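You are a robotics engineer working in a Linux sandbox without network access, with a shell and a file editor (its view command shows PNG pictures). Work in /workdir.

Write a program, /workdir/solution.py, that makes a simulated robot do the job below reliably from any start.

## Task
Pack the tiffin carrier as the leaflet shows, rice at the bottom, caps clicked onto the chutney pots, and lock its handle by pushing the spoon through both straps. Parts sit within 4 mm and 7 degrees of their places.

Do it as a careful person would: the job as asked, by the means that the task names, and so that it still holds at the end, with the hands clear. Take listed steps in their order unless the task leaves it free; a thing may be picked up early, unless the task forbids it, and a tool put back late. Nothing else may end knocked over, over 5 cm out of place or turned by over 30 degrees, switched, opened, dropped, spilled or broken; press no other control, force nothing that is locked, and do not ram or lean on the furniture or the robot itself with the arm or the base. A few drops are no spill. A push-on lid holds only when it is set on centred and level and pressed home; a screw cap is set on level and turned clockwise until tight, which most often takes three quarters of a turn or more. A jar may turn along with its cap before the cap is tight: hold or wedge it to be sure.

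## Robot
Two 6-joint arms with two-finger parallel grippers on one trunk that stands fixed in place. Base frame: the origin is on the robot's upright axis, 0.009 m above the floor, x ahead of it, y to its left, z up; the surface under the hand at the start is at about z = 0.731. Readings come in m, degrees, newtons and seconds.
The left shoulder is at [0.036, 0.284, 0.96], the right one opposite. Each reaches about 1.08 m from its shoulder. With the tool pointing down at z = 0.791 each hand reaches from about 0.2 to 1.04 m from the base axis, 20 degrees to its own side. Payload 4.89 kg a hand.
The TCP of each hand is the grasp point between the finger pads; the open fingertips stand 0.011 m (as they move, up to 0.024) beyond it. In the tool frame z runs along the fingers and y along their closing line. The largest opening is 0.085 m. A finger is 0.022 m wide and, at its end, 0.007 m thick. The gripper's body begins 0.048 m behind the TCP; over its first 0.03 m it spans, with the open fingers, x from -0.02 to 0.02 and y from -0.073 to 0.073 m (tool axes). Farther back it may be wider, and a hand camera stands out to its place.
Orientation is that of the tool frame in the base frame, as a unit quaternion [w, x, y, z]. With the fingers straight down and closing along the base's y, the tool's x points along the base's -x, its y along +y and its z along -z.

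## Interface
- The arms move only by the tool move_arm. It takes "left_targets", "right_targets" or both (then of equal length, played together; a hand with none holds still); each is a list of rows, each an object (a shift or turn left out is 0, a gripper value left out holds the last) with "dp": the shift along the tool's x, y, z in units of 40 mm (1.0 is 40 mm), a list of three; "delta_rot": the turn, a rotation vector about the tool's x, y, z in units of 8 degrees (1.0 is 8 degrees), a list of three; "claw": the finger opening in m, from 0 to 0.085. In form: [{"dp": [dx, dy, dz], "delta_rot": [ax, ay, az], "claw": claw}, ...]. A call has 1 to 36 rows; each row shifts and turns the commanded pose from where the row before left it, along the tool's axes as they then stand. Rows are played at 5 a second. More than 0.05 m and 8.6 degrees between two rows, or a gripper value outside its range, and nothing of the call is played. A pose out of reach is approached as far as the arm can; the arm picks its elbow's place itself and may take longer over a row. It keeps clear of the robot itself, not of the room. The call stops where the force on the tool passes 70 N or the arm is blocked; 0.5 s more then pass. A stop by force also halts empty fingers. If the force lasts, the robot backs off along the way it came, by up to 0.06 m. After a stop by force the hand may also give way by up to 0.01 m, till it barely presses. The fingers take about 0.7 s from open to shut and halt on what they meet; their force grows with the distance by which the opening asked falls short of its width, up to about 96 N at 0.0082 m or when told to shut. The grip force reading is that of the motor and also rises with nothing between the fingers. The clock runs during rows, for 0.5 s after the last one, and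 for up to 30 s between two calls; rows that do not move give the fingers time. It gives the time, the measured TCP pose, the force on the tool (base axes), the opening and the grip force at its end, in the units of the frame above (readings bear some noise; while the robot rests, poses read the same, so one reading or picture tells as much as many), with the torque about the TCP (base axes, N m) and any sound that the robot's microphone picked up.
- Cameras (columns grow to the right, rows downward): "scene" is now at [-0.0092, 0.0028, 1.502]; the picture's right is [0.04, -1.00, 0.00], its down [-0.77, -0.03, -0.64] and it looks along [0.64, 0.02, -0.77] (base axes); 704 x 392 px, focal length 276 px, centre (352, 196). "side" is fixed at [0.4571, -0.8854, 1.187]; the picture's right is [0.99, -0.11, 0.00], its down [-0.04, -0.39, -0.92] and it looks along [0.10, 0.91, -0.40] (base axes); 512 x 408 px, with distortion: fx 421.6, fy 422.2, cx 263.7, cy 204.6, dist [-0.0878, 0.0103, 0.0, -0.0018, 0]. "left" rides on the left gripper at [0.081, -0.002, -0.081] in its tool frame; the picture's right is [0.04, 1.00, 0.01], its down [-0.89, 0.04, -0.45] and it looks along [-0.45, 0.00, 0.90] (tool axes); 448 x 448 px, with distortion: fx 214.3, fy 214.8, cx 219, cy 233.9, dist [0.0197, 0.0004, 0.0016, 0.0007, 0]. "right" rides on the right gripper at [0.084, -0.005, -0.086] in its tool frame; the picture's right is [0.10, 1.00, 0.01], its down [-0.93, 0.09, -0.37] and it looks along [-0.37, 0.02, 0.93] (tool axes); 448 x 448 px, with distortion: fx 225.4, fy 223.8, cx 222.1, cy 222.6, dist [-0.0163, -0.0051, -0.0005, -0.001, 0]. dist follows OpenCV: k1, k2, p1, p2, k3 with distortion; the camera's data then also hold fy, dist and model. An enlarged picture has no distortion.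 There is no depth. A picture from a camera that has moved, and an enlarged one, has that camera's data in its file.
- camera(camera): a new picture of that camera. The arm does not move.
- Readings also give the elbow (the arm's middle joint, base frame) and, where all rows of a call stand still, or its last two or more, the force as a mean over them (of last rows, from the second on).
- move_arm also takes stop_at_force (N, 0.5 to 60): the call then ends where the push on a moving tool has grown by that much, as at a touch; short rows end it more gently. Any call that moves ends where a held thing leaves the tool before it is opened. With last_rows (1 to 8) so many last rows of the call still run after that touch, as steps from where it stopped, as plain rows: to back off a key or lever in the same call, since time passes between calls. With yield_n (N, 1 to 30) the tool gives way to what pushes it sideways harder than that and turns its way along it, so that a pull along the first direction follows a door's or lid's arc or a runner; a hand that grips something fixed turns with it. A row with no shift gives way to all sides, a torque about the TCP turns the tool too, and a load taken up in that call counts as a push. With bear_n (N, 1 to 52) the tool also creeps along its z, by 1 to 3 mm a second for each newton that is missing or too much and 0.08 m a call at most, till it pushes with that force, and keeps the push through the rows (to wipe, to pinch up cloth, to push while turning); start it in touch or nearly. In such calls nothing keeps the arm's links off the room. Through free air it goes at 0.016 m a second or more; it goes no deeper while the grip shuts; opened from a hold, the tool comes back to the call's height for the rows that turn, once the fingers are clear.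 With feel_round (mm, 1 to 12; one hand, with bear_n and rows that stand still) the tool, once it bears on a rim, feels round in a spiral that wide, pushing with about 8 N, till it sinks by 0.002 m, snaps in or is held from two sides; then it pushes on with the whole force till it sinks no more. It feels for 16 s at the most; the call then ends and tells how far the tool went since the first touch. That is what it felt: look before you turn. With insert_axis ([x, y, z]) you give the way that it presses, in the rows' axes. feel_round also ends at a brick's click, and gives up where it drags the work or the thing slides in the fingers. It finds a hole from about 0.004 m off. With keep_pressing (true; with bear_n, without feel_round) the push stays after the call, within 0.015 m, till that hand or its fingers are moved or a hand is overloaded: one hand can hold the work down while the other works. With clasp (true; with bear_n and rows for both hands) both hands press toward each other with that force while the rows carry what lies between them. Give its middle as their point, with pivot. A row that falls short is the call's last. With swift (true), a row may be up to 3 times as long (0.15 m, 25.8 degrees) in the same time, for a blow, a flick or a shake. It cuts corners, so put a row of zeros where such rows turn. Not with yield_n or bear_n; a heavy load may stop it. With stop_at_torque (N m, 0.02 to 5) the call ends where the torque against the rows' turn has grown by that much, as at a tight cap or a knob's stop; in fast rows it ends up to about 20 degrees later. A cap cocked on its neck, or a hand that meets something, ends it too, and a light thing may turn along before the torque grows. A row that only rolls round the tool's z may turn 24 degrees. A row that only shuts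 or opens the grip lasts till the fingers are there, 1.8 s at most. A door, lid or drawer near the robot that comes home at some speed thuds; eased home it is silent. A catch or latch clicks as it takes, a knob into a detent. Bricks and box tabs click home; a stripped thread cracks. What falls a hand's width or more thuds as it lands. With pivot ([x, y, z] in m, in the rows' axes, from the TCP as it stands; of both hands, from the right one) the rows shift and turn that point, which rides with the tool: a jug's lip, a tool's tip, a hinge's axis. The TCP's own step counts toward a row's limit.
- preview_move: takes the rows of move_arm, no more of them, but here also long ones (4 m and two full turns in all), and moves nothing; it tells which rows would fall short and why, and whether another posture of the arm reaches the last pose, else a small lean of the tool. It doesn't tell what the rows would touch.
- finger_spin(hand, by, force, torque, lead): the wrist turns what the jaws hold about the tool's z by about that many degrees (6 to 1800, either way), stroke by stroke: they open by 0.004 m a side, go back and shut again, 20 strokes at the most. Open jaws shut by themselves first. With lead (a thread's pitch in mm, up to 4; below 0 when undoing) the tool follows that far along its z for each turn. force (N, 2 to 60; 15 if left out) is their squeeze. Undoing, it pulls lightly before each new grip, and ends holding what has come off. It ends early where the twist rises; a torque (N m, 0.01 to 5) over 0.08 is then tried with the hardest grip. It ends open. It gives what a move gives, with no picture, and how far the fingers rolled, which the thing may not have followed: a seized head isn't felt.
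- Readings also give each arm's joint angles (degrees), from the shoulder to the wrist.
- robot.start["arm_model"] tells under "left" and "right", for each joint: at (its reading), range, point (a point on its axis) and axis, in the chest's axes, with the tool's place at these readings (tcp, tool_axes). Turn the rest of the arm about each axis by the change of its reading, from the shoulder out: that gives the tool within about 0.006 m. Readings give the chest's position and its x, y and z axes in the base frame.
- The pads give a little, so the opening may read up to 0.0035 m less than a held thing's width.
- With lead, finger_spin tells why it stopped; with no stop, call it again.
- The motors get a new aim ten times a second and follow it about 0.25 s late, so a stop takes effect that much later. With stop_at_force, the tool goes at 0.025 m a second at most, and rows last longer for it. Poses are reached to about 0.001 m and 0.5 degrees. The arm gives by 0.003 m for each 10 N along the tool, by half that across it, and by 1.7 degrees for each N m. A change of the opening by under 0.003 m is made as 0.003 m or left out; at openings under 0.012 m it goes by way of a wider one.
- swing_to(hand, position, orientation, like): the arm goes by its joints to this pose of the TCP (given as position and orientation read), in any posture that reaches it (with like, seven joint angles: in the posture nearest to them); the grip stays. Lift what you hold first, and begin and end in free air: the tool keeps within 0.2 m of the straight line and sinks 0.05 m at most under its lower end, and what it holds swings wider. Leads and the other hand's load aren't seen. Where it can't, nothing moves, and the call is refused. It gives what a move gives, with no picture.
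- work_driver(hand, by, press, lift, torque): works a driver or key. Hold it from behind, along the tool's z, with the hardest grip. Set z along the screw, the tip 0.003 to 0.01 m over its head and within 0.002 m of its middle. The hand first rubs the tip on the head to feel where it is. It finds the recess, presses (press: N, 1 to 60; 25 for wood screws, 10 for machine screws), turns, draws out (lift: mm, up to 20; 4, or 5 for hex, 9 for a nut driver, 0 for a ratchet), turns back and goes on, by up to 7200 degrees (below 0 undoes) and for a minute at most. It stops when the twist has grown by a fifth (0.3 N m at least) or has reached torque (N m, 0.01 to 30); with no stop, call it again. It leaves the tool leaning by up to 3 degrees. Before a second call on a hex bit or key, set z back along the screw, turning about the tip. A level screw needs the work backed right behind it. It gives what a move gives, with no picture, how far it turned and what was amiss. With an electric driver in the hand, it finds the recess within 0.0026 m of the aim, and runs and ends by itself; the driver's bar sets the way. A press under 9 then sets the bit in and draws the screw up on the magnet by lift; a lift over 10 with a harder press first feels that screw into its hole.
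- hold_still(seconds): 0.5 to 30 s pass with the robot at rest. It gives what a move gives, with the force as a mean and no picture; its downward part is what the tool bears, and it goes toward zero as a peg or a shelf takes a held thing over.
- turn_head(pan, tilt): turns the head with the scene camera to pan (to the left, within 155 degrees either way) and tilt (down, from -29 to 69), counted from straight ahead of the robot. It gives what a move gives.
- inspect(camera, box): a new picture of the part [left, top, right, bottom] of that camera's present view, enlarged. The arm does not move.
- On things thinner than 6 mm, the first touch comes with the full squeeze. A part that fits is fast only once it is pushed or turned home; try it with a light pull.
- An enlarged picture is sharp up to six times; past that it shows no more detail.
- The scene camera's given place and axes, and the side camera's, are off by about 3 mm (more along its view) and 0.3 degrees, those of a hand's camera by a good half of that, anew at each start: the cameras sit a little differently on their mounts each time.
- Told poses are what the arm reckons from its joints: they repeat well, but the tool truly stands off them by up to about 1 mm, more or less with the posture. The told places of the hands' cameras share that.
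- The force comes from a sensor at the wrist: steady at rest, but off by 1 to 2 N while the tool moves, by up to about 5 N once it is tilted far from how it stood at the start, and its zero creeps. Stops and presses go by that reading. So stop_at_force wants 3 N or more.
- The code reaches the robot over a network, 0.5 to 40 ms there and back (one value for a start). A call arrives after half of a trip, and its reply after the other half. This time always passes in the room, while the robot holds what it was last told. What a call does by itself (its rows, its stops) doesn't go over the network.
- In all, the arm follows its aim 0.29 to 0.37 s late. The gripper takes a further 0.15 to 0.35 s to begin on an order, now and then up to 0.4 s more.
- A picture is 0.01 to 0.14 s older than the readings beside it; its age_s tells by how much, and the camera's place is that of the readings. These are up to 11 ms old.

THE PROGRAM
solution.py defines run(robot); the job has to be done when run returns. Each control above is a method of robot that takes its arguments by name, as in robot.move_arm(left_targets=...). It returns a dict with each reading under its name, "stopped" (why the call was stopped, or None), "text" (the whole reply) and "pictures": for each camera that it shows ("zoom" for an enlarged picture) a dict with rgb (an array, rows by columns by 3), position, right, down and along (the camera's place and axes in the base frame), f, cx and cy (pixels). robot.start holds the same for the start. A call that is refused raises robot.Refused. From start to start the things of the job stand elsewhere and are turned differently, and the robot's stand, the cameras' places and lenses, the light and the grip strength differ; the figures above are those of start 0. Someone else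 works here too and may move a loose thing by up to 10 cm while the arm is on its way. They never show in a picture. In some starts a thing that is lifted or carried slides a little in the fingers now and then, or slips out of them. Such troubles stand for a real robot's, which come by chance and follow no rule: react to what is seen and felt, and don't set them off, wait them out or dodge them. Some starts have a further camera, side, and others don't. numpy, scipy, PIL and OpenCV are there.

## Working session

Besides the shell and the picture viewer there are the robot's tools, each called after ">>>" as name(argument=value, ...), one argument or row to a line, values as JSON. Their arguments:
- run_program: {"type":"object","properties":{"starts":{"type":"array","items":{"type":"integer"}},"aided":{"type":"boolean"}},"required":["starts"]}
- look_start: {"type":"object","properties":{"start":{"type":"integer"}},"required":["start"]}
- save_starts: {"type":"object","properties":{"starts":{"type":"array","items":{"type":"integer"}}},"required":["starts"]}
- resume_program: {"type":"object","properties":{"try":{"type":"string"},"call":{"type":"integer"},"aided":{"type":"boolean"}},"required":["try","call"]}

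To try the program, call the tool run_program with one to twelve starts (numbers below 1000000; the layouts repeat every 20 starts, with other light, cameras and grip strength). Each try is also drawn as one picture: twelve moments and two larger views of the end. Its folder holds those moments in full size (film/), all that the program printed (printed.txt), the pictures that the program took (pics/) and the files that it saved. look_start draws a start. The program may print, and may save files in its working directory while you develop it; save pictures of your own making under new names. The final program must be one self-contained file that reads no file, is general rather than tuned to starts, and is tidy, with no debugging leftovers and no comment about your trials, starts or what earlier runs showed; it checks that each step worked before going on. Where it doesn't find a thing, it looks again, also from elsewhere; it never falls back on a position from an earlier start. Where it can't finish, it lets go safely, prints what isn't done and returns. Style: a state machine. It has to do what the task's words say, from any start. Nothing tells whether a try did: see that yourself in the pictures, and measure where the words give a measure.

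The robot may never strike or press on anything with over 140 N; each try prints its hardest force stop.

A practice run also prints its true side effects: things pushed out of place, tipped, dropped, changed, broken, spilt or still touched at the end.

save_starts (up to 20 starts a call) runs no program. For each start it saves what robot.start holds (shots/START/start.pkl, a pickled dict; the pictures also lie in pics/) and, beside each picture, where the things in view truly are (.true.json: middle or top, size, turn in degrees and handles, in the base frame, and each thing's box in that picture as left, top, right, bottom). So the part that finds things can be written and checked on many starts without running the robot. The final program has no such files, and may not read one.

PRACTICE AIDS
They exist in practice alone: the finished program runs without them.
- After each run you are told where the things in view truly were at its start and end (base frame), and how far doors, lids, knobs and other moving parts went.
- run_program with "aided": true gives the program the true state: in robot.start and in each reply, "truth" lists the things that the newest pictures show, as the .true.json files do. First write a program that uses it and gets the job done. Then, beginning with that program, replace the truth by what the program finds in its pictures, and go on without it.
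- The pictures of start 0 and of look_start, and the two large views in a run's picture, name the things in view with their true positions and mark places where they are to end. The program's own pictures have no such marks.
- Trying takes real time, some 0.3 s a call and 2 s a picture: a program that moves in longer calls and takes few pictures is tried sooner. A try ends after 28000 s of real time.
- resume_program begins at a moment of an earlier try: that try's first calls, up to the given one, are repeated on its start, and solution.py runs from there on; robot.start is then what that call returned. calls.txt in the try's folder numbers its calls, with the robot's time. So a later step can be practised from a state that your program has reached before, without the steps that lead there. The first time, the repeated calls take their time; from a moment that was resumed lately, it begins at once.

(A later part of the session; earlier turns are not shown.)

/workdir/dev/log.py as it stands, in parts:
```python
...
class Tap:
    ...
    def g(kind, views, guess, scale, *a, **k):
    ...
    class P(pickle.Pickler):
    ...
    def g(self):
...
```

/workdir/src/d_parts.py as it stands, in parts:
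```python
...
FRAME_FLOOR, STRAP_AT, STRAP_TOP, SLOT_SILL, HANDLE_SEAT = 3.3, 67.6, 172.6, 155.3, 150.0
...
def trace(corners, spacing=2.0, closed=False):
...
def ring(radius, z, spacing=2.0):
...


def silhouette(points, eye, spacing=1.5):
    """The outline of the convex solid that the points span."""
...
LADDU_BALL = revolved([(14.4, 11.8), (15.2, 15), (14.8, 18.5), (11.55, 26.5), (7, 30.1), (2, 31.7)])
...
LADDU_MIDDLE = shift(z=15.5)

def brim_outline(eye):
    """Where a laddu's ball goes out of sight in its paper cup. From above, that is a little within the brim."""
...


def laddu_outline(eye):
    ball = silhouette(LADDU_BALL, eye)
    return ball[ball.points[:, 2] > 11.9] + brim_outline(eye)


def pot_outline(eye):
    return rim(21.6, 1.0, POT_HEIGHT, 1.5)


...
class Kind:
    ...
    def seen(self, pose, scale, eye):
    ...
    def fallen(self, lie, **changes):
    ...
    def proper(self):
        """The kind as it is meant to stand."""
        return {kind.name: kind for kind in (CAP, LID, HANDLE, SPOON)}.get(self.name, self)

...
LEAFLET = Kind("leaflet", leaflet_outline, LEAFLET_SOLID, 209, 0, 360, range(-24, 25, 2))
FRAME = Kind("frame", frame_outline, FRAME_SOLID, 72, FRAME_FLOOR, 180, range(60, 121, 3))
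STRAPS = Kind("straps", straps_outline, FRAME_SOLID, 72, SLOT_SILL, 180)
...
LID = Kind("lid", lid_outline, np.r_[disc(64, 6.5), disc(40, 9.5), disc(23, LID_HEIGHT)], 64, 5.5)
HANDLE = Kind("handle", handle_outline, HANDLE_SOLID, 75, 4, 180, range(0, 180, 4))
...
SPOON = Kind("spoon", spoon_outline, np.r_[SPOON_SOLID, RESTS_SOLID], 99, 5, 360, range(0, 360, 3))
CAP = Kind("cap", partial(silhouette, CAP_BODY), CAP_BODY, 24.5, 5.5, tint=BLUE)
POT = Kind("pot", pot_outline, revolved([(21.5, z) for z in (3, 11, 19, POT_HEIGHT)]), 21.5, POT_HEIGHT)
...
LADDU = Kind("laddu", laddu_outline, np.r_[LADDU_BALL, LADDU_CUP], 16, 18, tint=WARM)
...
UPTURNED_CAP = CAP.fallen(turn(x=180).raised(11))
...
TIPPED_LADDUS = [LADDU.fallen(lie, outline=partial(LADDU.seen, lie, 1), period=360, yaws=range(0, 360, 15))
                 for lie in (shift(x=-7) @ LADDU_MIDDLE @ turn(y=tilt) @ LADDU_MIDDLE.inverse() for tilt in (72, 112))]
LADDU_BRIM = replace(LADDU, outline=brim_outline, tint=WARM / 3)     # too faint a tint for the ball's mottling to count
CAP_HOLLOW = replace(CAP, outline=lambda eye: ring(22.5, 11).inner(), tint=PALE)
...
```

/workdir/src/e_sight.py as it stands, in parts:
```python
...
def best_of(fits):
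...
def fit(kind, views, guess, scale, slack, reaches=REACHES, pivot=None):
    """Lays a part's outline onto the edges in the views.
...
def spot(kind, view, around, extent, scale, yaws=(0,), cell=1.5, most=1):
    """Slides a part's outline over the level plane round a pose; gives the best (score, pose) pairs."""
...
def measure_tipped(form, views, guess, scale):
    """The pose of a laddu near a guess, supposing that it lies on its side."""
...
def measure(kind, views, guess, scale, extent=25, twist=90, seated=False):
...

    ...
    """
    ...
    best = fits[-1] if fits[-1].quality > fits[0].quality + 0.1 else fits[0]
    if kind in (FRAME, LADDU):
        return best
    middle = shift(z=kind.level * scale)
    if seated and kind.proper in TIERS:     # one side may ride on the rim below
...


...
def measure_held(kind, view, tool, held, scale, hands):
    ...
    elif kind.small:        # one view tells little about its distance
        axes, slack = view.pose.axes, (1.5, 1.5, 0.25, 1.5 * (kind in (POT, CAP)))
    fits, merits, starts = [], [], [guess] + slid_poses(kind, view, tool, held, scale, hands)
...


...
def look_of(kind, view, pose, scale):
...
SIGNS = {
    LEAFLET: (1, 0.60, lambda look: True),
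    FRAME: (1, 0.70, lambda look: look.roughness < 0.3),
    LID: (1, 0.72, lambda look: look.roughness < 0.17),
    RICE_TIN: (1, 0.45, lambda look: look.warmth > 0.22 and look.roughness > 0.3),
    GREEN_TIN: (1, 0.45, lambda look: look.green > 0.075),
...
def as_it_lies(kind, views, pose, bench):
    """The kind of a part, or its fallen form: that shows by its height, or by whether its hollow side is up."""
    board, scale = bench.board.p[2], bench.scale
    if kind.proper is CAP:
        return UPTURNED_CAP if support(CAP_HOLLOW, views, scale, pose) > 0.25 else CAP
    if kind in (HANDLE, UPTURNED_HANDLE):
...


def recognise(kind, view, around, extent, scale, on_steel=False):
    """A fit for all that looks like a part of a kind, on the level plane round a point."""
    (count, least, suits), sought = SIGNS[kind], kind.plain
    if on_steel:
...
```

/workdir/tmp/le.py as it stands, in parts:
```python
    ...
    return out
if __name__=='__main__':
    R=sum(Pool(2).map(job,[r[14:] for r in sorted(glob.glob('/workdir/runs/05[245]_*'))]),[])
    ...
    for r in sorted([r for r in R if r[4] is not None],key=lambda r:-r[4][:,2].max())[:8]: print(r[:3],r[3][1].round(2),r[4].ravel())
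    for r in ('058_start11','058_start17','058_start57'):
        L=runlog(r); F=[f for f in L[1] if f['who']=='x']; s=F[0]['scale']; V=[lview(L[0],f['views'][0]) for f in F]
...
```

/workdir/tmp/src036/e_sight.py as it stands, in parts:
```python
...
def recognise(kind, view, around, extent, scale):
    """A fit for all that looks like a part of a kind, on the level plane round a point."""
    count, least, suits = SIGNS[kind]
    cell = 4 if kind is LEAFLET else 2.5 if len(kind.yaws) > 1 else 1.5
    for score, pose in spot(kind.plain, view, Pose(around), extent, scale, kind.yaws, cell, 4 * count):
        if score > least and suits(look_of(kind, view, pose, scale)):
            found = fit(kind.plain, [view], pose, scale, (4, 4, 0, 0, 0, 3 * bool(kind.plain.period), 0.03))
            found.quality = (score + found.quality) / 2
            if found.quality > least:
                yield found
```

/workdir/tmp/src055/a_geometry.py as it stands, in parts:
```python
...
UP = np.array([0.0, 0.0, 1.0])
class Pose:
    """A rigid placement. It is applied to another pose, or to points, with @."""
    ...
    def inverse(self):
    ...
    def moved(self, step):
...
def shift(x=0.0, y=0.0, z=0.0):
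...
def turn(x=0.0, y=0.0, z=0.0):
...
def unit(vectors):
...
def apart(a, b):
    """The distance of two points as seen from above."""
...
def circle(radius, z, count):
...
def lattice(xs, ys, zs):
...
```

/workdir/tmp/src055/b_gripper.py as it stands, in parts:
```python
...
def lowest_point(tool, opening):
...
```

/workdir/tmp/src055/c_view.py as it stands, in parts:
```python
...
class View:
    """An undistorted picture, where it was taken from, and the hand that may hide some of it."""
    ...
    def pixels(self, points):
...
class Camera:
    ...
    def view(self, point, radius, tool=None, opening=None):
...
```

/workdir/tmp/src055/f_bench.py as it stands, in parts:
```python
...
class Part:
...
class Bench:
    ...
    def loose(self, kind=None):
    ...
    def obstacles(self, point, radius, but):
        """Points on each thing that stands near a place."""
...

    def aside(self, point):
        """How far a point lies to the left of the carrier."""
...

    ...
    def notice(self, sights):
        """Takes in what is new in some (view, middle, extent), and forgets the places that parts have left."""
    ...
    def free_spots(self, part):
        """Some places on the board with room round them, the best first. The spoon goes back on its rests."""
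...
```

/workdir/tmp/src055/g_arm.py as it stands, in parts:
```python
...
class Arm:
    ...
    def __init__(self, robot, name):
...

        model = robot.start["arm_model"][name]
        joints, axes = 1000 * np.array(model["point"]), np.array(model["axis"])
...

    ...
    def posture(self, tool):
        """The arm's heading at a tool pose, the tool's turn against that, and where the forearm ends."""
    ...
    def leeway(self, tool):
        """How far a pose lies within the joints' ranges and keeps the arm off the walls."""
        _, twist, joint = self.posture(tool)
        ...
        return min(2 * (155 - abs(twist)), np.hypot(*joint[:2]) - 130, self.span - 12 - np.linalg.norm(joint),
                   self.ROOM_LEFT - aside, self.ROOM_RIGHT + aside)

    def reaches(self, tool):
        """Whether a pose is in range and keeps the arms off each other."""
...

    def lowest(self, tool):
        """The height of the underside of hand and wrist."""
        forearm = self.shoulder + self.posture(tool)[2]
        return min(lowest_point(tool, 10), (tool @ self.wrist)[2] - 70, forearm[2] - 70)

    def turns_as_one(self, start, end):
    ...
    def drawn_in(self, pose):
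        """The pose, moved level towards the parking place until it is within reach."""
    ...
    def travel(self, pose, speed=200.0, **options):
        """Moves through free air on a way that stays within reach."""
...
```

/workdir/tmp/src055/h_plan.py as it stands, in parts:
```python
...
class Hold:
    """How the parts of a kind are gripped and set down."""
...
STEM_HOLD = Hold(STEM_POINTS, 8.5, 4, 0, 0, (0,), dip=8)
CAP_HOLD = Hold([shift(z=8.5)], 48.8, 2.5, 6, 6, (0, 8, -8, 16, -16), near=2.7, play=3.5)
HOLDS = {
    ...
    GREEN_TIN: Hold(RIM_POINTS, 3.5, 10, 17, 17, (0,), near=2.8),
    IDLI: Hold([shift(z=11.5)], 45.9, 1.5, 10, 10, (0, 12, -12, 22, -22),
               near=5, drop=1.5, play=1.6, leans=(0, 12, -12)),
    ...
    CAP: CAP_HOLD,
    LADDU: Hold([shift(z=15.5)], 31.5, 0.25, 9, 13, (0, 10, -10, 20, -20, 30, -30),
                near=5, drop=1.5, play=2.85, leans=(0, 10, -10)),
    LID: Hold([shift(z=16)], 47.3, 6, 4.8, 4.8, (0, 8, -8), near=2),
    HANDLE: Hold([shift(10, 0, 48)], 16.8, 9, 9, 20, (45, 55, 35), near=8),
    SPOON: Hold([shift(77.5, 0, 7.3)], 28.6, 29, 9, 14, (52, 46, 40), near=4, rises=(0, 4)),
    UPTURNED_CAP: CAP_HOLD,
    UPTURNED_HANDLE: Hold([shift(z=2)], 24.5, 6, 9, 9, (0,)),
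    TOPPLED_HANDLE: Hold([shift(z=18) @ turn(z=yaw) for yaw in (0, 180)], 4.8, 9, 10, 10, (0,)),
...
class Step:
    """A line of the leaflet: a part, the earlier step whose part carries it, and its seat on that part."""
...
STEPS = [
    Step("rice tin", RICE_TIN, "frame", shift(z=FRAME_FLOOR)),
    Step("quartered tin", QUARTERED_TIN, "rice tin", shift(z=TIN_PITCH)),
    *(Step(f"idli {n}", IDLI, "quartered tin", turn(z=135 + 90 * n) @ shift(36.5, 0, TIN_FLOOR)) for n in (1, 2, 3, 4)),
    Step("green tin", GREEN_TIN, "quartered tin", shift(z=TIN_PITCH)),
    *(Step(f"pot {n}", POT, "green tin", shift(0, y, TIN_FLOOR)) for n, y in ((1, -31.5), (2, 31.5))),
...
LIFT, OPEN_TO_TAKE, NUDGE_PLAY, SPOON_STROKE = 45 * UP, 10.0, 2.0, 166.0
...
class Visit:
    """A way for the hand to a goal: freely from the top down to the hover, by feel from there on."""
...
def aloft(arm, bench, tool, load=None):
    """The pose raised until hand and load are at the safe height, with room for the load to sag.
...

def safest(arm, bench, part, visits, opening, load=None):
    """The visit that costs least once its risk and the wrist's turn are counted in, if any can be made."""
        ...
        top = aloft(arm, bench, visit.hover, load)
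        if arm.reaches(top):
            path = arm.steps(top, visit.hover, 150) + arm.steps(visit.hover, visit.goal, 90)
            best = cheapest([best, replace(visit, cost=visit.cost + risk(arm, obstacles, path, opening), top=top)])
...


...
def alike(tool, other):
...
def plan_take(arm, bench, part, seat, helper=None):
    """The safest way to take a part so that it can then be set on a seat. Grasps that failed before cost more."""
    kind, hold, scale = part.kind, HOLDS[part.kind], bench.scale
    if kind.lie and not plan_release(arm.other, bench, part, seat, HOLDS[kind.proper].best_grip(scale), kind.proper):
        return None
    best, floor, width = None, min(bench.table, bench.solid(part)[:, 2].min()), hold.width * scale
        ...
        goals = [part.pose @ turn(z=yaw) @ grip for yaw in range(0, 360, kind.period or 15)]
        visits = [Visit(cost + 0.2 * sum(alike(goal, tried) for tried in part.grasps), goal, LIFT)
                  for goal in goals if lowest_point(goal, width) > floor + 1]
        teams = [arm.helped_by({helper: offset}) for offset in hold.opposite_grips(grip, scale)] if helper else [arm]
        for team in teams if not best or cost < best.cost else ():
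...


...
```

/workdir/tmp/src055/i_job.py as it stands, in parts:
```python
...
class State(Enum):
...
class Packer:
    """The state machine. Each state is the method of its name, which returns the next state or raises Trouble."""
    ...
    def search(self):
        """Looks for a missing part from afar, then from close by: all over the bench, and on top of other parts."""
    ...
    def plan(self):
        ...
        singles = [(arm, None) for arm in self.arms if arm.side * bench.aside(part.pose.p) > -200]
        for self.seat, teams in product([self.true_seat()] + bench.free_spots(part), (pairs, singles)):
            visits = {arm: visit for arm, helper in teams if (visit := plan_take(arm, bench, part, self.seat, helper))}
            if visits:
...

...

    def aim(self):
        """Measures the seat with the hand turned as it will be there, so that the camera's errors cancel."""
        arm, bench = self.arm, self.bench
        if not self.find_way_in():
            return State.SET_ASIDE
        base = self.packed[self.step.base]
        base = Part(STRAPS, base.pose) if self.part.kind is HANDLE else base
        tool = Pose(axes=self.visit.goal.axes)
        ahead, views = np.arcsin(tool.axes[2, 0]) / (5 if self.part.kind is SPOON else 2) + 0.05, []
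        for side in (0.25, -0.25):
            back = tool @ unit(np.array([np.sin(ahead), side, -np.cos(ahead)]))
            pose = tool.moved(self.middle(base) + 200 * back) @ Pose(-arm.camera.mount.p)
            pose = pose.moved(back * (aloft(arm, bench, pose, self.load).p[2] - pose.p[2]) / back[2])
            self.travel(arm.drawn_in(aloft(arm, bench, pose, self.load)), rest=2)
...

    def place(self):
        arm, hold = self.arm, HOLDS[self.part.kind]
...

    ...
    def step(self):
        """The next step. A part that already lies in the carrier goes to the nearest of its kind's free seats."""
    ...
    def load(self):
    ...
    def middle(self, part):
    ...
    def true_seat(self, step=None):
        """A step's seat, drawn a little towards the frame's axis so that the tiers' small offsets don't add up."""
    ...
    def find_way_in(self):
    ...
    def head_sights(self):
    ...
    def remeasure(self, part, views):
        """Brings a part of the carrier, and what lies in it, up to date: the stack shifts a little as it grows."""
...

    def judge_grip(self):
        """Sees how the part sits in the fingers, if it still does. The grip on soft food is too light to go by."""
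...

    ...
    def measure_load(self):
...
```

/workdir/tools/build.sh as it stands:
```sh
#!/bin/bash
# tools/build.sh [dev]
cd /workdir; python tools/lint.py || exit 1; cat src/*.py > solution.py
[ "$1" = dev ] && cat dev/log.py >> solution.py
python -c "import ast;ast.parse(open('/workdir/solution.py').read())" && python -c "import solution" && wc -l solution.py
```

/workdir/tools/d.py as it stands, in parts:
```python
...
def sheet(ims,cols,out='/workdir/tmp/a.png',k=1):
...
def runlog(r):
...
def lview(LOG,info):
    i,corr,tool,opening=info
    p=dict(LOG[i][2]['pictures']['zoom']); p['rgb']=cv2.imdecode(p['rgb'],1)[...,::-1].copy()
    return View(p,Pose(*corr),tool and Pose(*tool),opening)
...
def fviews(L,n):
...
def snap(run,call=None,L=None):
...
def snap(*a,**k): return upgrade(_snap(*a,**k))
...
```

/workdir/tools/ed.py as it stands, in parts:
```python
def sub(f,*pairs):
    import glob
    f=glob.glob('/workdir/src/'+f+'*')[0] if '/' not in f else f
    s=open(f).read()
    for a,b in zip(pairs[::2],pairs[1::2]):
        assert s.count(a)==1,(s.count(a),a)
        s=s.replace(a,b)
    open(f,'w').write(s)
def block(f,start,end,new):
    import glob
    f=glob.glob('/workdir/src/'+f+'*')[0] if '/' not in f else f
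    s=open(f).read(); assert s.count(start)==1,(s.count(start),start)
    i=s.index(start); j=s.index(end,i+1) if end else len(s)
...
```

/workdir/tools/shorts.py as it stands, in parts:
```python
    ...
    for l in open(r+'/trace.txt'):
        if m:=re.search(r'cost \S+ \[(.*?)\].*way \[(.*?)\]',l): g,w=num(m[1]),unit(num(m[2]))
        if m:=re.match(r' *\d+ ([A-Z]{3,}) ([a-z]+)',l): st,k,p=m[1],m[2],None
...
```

```bash
cd /workdir && python - <<'E'
import sys; sys.path.insert(0,'tools')
from ed import *
block('d_','LADDU_BRIM = replace','CAP_HOLLOW','')
block('d_','def brim_outline','def pot_outline','''def laddu_outline(eye):
    """The ball, down to where it goes out of sight in its paper cup. From above, that is a little within the brim."""
    ball, brim = silhouette(LADDU_BALL, eye), ring(15.4 - max(unit(eye)[2], 0), 11.8, 1.5)
    facing = np.sum((brim.points - LADDU_MIDDLE.p) * (eye - brim.points), axis=1) > 0
    return ball[ball.points[:, 2] > 11.9] + brim[facing]


''')
sub('e_','''    if kind in (FRAME, LADDU):
        return best
''','''    if kind is FRAME:
        return best
    if kind is LADDU:
        tipped = best_of(measure_tipped(form, views, guess, scale) for form in TIPPED_LADDUS)
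        return tipped if tipped.quality > best.quality + 0.15 else best
''')
block('e_','''    (count, least, suits), sought = SIGNS[kind], kind.plain''',None,'''    count, least, suits = SIGNS[kind]
    forms = [kind.plain] + TIPPED_LADDUS * (kind is LADDU)
    if on_steel:
        forms, least = [kind.on_any_ground], 0.65 * least
    for form in forms:
        cell = 4 if kind is LEAFLET else 2.5 if len(form.yaws) > 1 else 1.5
        for score, pose in spot(form, view, Pose(around), extent, scale, form.yaws, cell, 4 * count):
            if score > least and suits(look_of(kind, view, pose, scale)):
                found = fit(form, [view], pose, scale, (4, 4, 0, 0, 0, 3 * bool(form.period), 0.03))
                found.quality = (score + found.quality) / 2
                if found.quality > least:
                    yield found
''')
E
tail -5 tmp/src055/e_sight.py | cat -A | cut -c1-60; head -4 src/f_bench.py | cut -c1-50; bash tools/build.sh
cat > tmp/lf.py <<'E'
import sys; sys.path.insert(0,'tools')
from d import *
from multiprocessing import Pool
import time
cv2.setNumThreads(1)
def job(r):
    L=runlog(r); out=[]; seen=set()
    def report(tag,B,T):
        for p in B.loose(LADDU):
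            dd=min([apart(1000*np.array(t['centre']),p.pose.p) for t in T if t['name']=='laddu']+[999])
            if dd>25: out.append((r,tag,p.pose.p.round(),round(dd)))
    T0=L[0][0][2]['truth']
    c0=min(L[2]); P=snap(r,c0,L); B=P.bench
    if B:
        heads=[i for i,(n,kw,q) in enumerate(L[0][:c0]) if n=='inspect' and kw['camera']=='scene'][-6:]
        B.parts=[p for p in B.parts if not p.loose]; t=time.time()
        B.notice([(lview(L[0],(i,(np.zeros(3),np.eye(3)),None,None)),m,(170,210)) for i,m in zip(heads,B.board@lattice((370,0,-370),(-130,170),0))])
        report('survey',B,T0)
        if len(B.loose(LADDU))!=2: out.append((r,'count',len(B.loose(LADDU))))
    for n,F in enumerate(L[1]):
        if F['who']!='look' or F['views'][0][0] in seen: continue
        seen.add(F['views'][0][0]); k,V,g,p,s=fviews(L,n); B=snap(r,F['views'][0][0],L).bench; before=B.loose(LADDU)
        B.notice([(v,np.r_[g.p[:2],B.board.p[2]],(120,120)) for v in V])
        if any(p not in before for p in B.loose(LADDU)): report(n,B,T0+(F['truth'] or []))
    return out
if __name__=='__main__':
    for o in sum(Pool(2).map(job,[r[14:] for r in sorted(glob.glob('/workdir/runs/05[458]_*'))]),[]): print(o)
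E
time python tmp/lf.py
```

```text
        if score > least and suits(look_of(kind, view, pose,
            found = fit(sought, [view], pose, scale, (4, 4, 
            found.quality = (score + found.quality) / 2$
            if found.quality > least:$
                yield found$


# ------------------------------------------------

2170 solution.py
real	5m54.198s
user	11m20.904s
sys	0m1.255s
```

```bash
cd /workdir; python - <<'E'
import sys; sys.path.insert(0,'tools')
from d import *
S=pickle.load(open('shots/18/start.pkl','rb')); ims=[]
for name in('side','scene'):
    p=S['pictures'][name]; v=View(p,Pose()); k=2; im=cv2.resize(p['rgb'],None,fx=k,fy=k,interpolation=cv2.INTER_CUBIC); im=np.clip(im*1.5,0,255).astype(np.uint8)
    for x in (0,100,200):
        for z in (800,960):
            for y in range(-500,501,100):
                u=(v.pixels(np.array([x,y,z],float))*k).astype(int); cv2.circle(im,tuple(map(int,u)),2,(255,0,0) if z==800 else (0,255,0),-1)
                if y in(0,-300): cv2.putText(im,f'{x}',tuple(map(int,u)),0,.45,(255,255,0))
    ims.append(im)
sheet(ims,2)
P=snap('058_start11',60); a=P.arms[0]; print(a.wrist,a.wrist_link,a.wrist_aside,a.span,a.shoulder)
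print(S['arm_model']['left']['range'])
E
```

```text
[  -0.     -0.   -242.11] 100.08430000000001 -134.03846 817.0722498036496 [ 60.1 419.7 959.9]
[[-170.0, 170.0], [-95.0, 112.0], [0.0, 0.0], [2.0, 164.0], [-66.0, 273.0], [-170.0, 170.0], [-175.0, 175.0]]
```

View /workdir/tmp/a.png

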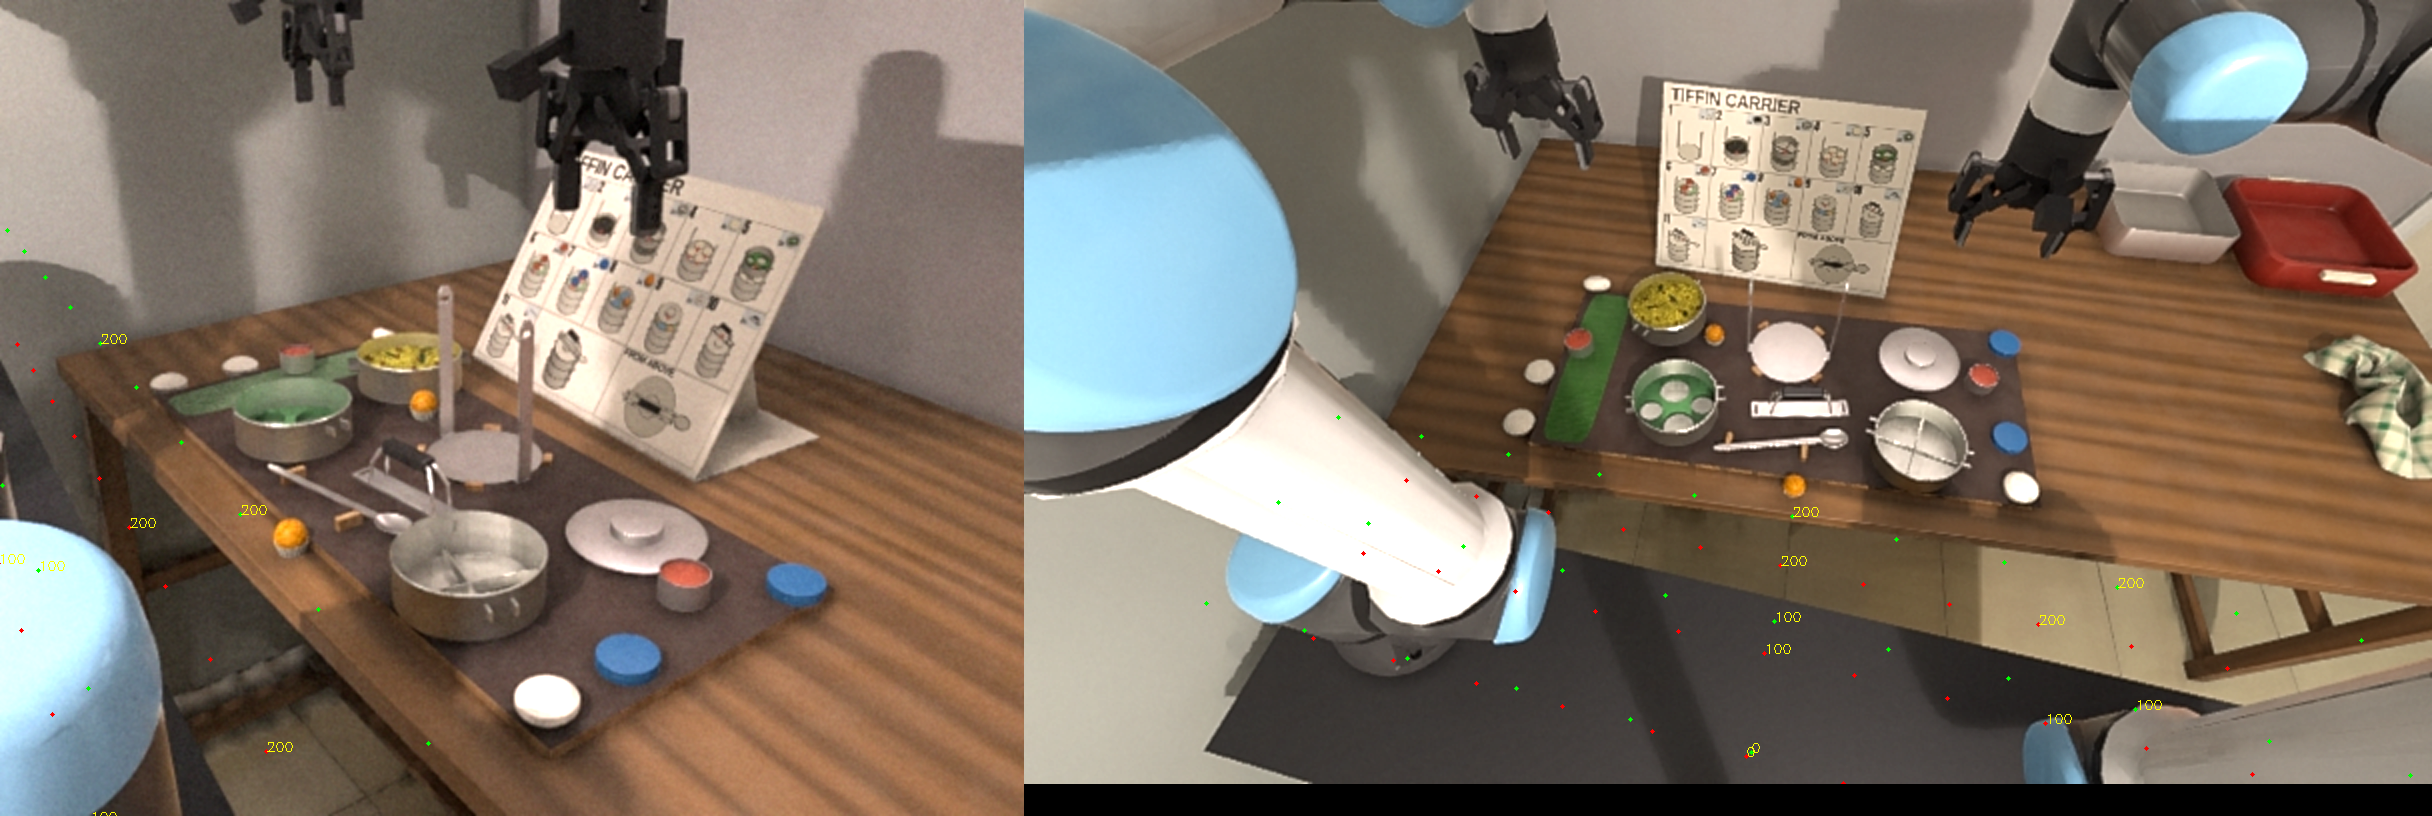

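```bash
cd /workdir && sed -i 's/TIPPED_LADDUS/LADDU_SIDES/' src/*.py && python - <<'E'
import sys; sys.path.insert(0,'tools')
from ed import *
block('d_','LADDU_SIDES = ','CAP_HOLLOW','''TIPPED_LADDU = replace(LADDU)
LADDU_SIDES = [LADDU.fallen(lie, outline=partial(LADDU.seen, lie, 1), period=360, yaws=range(0, 360, 15))
               for lie in (shift(x=-7) @ LADDU_MIDDLE @ turn(y=tilt) @ LADDU_MIDDLE.inverse() for tilt in (72, 112))]
''')
sub('d_','for kind in (CAP, LID, HANDLE, SPOON)}','for kind in (CAP, LADDU, LID, HANDLE, SPOON)}')
sub('e_','''    if kind is LADDU:
        tipped''','''    if kind.proper is LADDU:
        tipped''','''that shows by its height, or by whether its hollow side is up."""
    board, scale = bench.board.p[2], bench.scale
''','''that shows by its tilt or height, or by whether its hollow is up."""
    board, scale = bench.board.p[2], bench.scale
    if kind.proper is LADDU:
        return TIPPED_LADDU if pose.tilt > 40 else LADDU
''','1.5 * (kind in (POT, CAP)))','1.5 * (kind in (POT, CAP, TIPPED_LADDU)))')
sub('f_','''    def aside(self, point):''','''    def top(self, point, radius):
        """The height of whatever stands within a radius of a place."""
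        return max((points[:, 2].max() for points in self.obstacles(point, radius, None)), default=self.table)

    def aside(self, point):''')
sub('g_','''    def lowest(self, tool):
        """The height of the underside of hand and wrist."""
        forearm = self.shoulder + self.posture(tool)[2]
        return min(lowest_point(tool, 10), (tool @ self.wrist)[2] - 70, forearm[2] - 70)
''','''    def undersides(self, tool):
        """The lowest points of the wrist and of the forearm's end."""
        return np.array([tool @ self.wrist, self.shoulder + self.posture(tool)[2]]) - 70 * UP

    def lowest(self, tool):
        return min(lowest_point(tool, 10), *self.undersides(tool)[:, 2])
''','''keeps the arm off the walls."""''','''keeps the arm off the walls and its own stand."""''',
'''self.ROOM_LEFT - aside, self.ROOM_RIGHT + aside)''','''self.ROOM_LEFT - aside, self.ROOM_RIGHT + aside, max(joint[0] - 175, joint[2] + 80))''')
sub('h_','''CAP_HOLD = ''','''LADDU_HOLD = Hold([LADDU_MIDDLE], 31.5, 0.25, 9, 13, (0, 10, -10, 20, -20, 30, -30),
                  near=5, drop=1.5, play=2.85, leans=(0, 10, -10))
CAP_HOLD = ''','''    LADDU: Hold([shift(z=15.5)], 31.5, 0.25, 9, 13, (0, 10, -10, 20, -20, 30, -30),
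                near=5, drop=1.5, play=2.85, leans=(0, 10, -10)),
''','''    LADDU: LADDU_HOLD,
''','''    UPTURNED_CAP: CAP_HOLD,
''','''    TIPPED_LADDU: replace(LADDU_HOLD, points=[shift(z=11.8)], bite=7, below=20, pitches=(50, 62, 74, 30, -45, -60),
                          leans=(0, 10, -10, 20, -20), rises=(0,)),
    UPTURNED_CAP: CAP_HOLD,
''','(0, 12, -12, 22, -22),','(0, 12, -12, 22, -22, 32, -32, 42, -42),',
'''def safest(arm,''','''def cramped(arm, bench, tool):
    """Whether a hand leans so far that its camera comes near the table, or its wrist near anything."""
    return ((tool @ arm.camera.mount.p)[2] < bench.table + 30
            or any(point[2] < bench.top(point, 65) for point in arm.undersides(tool)))


def safest(arm,''','''        if arm.reaches(top):
''','''        if arm.reaches(top) and not cramped(arm, bench, visit.goal):
''','''so that it can then be set on a seat. Grasps that failed before cost more."""''','''so that it can then be set on a seat.

    Grasps that failed before cost more, and so do those with one finger lower than the other.
    """''','''        visits = [Visit(cost + 0.2 * sum(alike(goal, tried) for tried in part.grasps), goal, LIFT)
                  for goal in goals if lowest_point(goal, width) > floor + 1]
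''','''        visits = [Visit(cost + 0.2 * sum(alike(goal, tried) for tried in part.grasps) + abs(goal.axes[2, 1]) / 2,
                        goal, LIFT) for goal in goals if lowest_point(goal, width) > floor + 1]
''')
sub('i_','''        for self.seat, teams in product([self.true_seat()] + bench.free_spots(part), (pairs, singles)):
''','''        seats = [self.true_seat()] * (part.kind is not TIPPED_LADDU) + bench.free_spots(part)
        for self.seat, teams in product(seats, (pairs, singles)):
''')
E
bash tools/build.sh
cat > tmp/cr.py <<'E'
import sys; sys.path.insert(0,'tools')
from d import *
import collections
M=collections.defaultdict(list)
for r in sorted(glob.glob('/workdir/runs/05[245]_*')):
    L=runlog(r[14:])
    for c in sorted(L[2]):
        P=snap(r,c,L)
        if P.visit and P.part and P.held:
            g=P.visit.goal
            M[P.part.kind.name].append((min(p[2]-P.bench.top(p,65) for p in P.arm.undersides(g)),(g@P.arm.camera.mount.p)[2]-P.bench.table))
for k,v in M.items(): print(k,len(v),np.min(v,0))
E
python tmp/cr.py
```

```text
2192 solution.py
rice tin 62 [ 46.86 150.64]
quartered tin 60 [ 48.78 146.29]
idli 240 [56.29 99.64]
green tin 62 [ 47.73 146.95]
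pot 130 [161.95 126.85]
cap 132 [122.01 104.78]
laddu 120 [20.26 88.6 ]
lid 63 [163.04 124.86]
handle 61 [112.19 182.08]
spoon 62 [ 81.33 144.74]
```

```bash
cd /workdir && for r in runs/05[245]_*; do awk -v r=${r:5} '/TAKE laddu 2/{a=$5} /TAKE lid/{b=$4} /AIM lid/{f=1} f&&/remeasure green/{sub(/.*\] d /,""); sub(/yaw.*\|/,""); print r,a,b,$0; exit}' $r/trace.txt; done | cut -c1-100
```

```text
052_start140 left right [-0.2  0.3  1. ]  err [-0.2  0.4  0.7] yaw 0.4 tilt* 0
052_start142 left right [-0.9  0.6  0.7]  err [-0.4  0.2 -0.7] yaw -0.2 tilt* 0
052_start162 right right [ 0.1 -0.3  0.6]  err [-0.3 -0.3 -0.9] yaw 0.7 tilt* 0
052_start163 left right [0.  0.1 0.2]  err [-0.2  0.7  0. ] yaw -0.2 tilt* 0
052_start164 right right [-0.2  0.1  0.7]  err [ 0.3  0.3 -0. ] yaw 0.2 tilt* 0
052_start165 right right [ 0.  -0.1  0. ]  err [0.2 0.2 0.7] yaw -0.6 tilt* 0
052_start166 right right [0.7 0.5 0.1]  err [ 0.4  0.1 -1. ] yaw 0.2 tilt* 0
052_start167 left right [-0.3  0.1  0.1]  err [-0.   0.   0.4] yaw 0.3 tilt* 0
052_start168 right right [-0.3 -0.2  0.9]  err [ 0.3 -0.  -0.1] yaw -0.1 tilt* 0
052_start169 right right [ 0.1 -0.5  0.9]  err [0.1 0.2 0.1] yaw -0.1 tilt* 0
054_start180 left right [-0.3 -0.7 -0.8]  err [ 0.1 -0.2 -1.1] yaw -0.4 tilt* 0
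054_start181 right right [ 0.  -0.1  0.2]  err [-0.3 -0.   0.9] yaw 0.0 tilt* 0
054_start182 left right [-0.3  0.5  0.2]  err [-0.3  0.6 -0.9] yaw 0.2 tilt* 0
054_start183 left right [-0.3  0.2  0.6]  err [-0.3  0.2 -1. ] yaw -0.2 tilt* 1
054_start184 left right [-0.4 -0.1  0.6]  err [ 0.3 -0.   0.3] yaw -0.3 tilt* 0
054_start185 right right [-0.1 -0.2  0.6]  err [-0.6 -0.4  0.3] yaw 0.0 tilt* 0
054_start186 left right [ 0.5 -0.2  1.2]  err [-0.1 -0.2  0.8] yaw 0.5 tilt* 0
054_start187 left right [0.2 0.4 0. ]  err [0.4 0.8 0. ] yaw -0.2 tilt* 0
054_start188 left right [ 0.4 -0.3  1.1]  err [ 0.5  0.2 -0.1] yaw -0.0 tilt* 0
054_start189 right right [0.2 0.2 0.1]  err [ 0.4 -0.  -0. ] yaw -0.4 tilt* 0
055_start200 left right [ 0.1 -0.9 -0.7]  err [ 0.8  0.5 -0.7] yaw 0.3 tilt* 0
055_start201 left right [ 0.4  0.  -1. ]  err [ 0.3 -0.2 -0.8] yaw 0.1 tilt* 0
055_start202 left right [ 0.2  0.6 -0. ]  err [ 0.5 -0.2 -0.7] yaw -0.1 tilt* 0
055_start203 left right [ 0.  -0.1  0.5]  err [-0.6 -0.6  0.5] yaw -0.3 tilt* 0
055_start204 left right [ 0.5  0.2 -0.3]  err [-0.3 -0.5 -0.5] yaw -0.0 tilt* 0
055_start205 right right [-0.2 -0.1  0.3]  err [ 0.3 -0.9 -0.1] yaw -0.3 tilt* 0
055_start206 right right [-0.1  0.2 -0.5]  err [-1.1  0.6 -1. ] yaw -0.2 tilt* 0
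055_start207 right right [0.1 0.1 0. ]  err [-0.2 -0.3 -0.5] yaw -0.2 tilt* 0
055_start208 right right [-0.3 -0.2 -0.6]  err [ 0.1 -0.4 -0.9] yaw 0.4 tilt* 0
055_start209 right right [ 0.  -0.4  0.2]  err [ 0.4 -0.3 -0.3] yaw 0.2 tilt* 0
```

```bash
cd /workdir && cat > tmp/ls.py <<'E'
import sys,re; sys.path.insert(0,'tools')
from d import *
A=[]
for r in sorted(glob.glob('/workdir/runs/05[245]_*')):
    T=open(r+'/trace.txt').read(); T=T[T.rindex('AIM lid'):]; T=T[:T.index('CHECK lid')] if 'CHECK lid' in T else ''
    if not T: continue
    dz=float(re.search(r'remeasure green.*? d \[(.*?)\]',T).group(1).split()[2])
    g=float(re.search(r'cost \S+ \[(.*?)\]',T).group(1).split()[2]); t=re.findall(r'\} +\[(.*?)\].*TOUCH',T)
    A.append((float(t[-1].split()[2])-g,float(t[-1].split()[2])-g+dz,len(t)))
print(np.array(A).T)
E
python tmp/ls.py
```

```text
[[ 0.3  0.3  0.  -0.1  0.   0.1  0.   0.   0.3 -0.2  0.1 -0.1 -0.2  1.2 -0.2  0.2 -0.3  0.3 -0.4  0.5  0.5  1.6 -0.3 -0.3  0.7  0.7  0.3  1.7  0.9 -0.3]
 [ 1.3  1.   0.6  0.1  0.7  0.1  0.1  0.1  1.2  0.7 -0.7  0.1 -0.   1.8  0.4  0.8  0.9  0.3  0.7  0.6 -0.2  0.6 -0.3  0.2  0.4  0.4 -0.2  1.7  0.3 -0.1]
 [ 1.   1.   1.   1.   1.   1.   1.   1.   1.   1.   1.   1.   1.   1.   1.   1.   1.   1.   1.   1.   1.   1.   1.   1.   1.   1.   1.   2.   1.   1. ]]
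```

```bash
cd /workdir && python - <<'E'
import sys; sys.path.insert(0,'tools')
from ed import *
sub('h_','(0, 8, -8), near=2),','(0, 8, -8), near=2.4),')
block('i_','    def aim(self):','    def place(self):','''    def aim(self):
        """Measures the seat and plans the way into it.

        A lid that fell on the carrier's edge would roll away, so at first it goes straight to its seat as last seen.
        """
        if self.find_way_in() and (self.part.kind is not LID or self.troubles > 3):
            self.measure_seat()
            self.find_way_in()
        if not self.visit:
            return State.SET_ASIDE
        return State.THREAD if self.part.kind is SPOON else State.PLACE

''')
sub('i_','''    def judge_grip(self):''','''    def measure_seat(self):
        """Measures the seat and the load with the hand turned as it will be there, so that the camera's errors cancel."""
        arm, bench, base = self.arm, self.bench, self.packed[self.step.base]
        base = Part(STRAPS, base.pose) if self.part.kind is HANDLE else base
        tool = Pose(axes=self.visit.goal.axes)
        ahead, views = np.arcsin(tool.axes[2, 0]) / (5 if self.part.kind is SPOON else 2) + 0.05, []
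        for side in (0.25, -0.25):
            back = tool @ unit(np.array([np.sin(ahead), side, -np.cos(ahead)]))
            pose = tool.moved(self.middle(base) + 200 * back) @ Pose(-arm.camera.mount.p)
            pose = pose.moved(back * (aloft(arm, bench, pose, self.load).p[2] - pose.p[2]) / back[2])
            self.travel(arm.drawn_in(aloft(arm, bench, pose, self.load)), rest=2)
            views.append(arm.view(self.middle(base), 125 if base.kind is FRAME else base.kind.radius * 1.2 + 20))
        self.measure_load()
        before = base.pose
        self.remeasure(base, views)
        if self.part.kind is SPOON:     # these views run along the handle and tell little about it lengthwise
            base.pose = base.pose @ shift(x=(base.pose.inverse() @ before).p[0])

    def judge_grip(self):''')
sub('i_','Measures the seat and the load with the hand turned','Measures seat and load with the hand turned')
E
cat > tmp/only_tipped.py <<'E'

_pr = Packer.run
def _run_some(self, state=State.SURVEY):
    STEPS[:] = [Step("laddu 2", LADDU, "frame", shift(0, 20, FRAME_FLOOR))]
    self.travel(self.arm.parking)
    self.bench.notice(self.head_sights())
    far = max(self.bench.loose(LADDU), key=lambda p: p.pose.p[0]); far.tries = 99
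    return _pr(self, state)
Packer.run = _run_some
_pl = Packer.plan
def _plan(self):
    if self.part.kind is LADDU or self.troubles > 3: return State.FINISH
    return _pl(self)
Packer.plan = _plan
_lg = Packer.let_go
def _let_go(self, play):
    self.judge_grip(); _lg(self, play)
Packer.let_go = _let_go
E
python - <<'E'
import pickle
for s in (11,17,57): print(sorted(pickle.load(open(f'/workdir/runs/058_start{s}/log.pkl','rb'))[2]))
E
grep -h "^5[0-9] " runs/058_start*/calls.txt | tr '\n' ';'
```

```text
[56]
[56]
[56]
50 71.2 s move_arm;51 75.0 s move_arm;52 75.0 s inspect;53 79.1 s move_arm;54 79.1 s inspect;55 83.0 s move_arm;56 84.1 s move_arm;57 87.1 s move_arm;58 87.2 s inspect;59 90.6 s move_arm;50 73.3 s move_arm;51 77.0 s move_arm;52 77.0 s inspect;53 81.2 s move_arm;54 81.3 s inspect;55 85.7 s move_arm;56 86.7 s move_arm;57 89.9 s move_arm;58 90.0 s inspect;59 91.6 s move_arm;50 71.4 s move_arm;51 75.1 s move_arm;52 75.1 s inspect;53 79.4 s move_arm;54 79.5 s inspect;55 83.9 s move_arm;56 85.0 s move_arm;57 88.3 s move_arm;58 88.4 s inspect;59 90.1 s move_arm;
```

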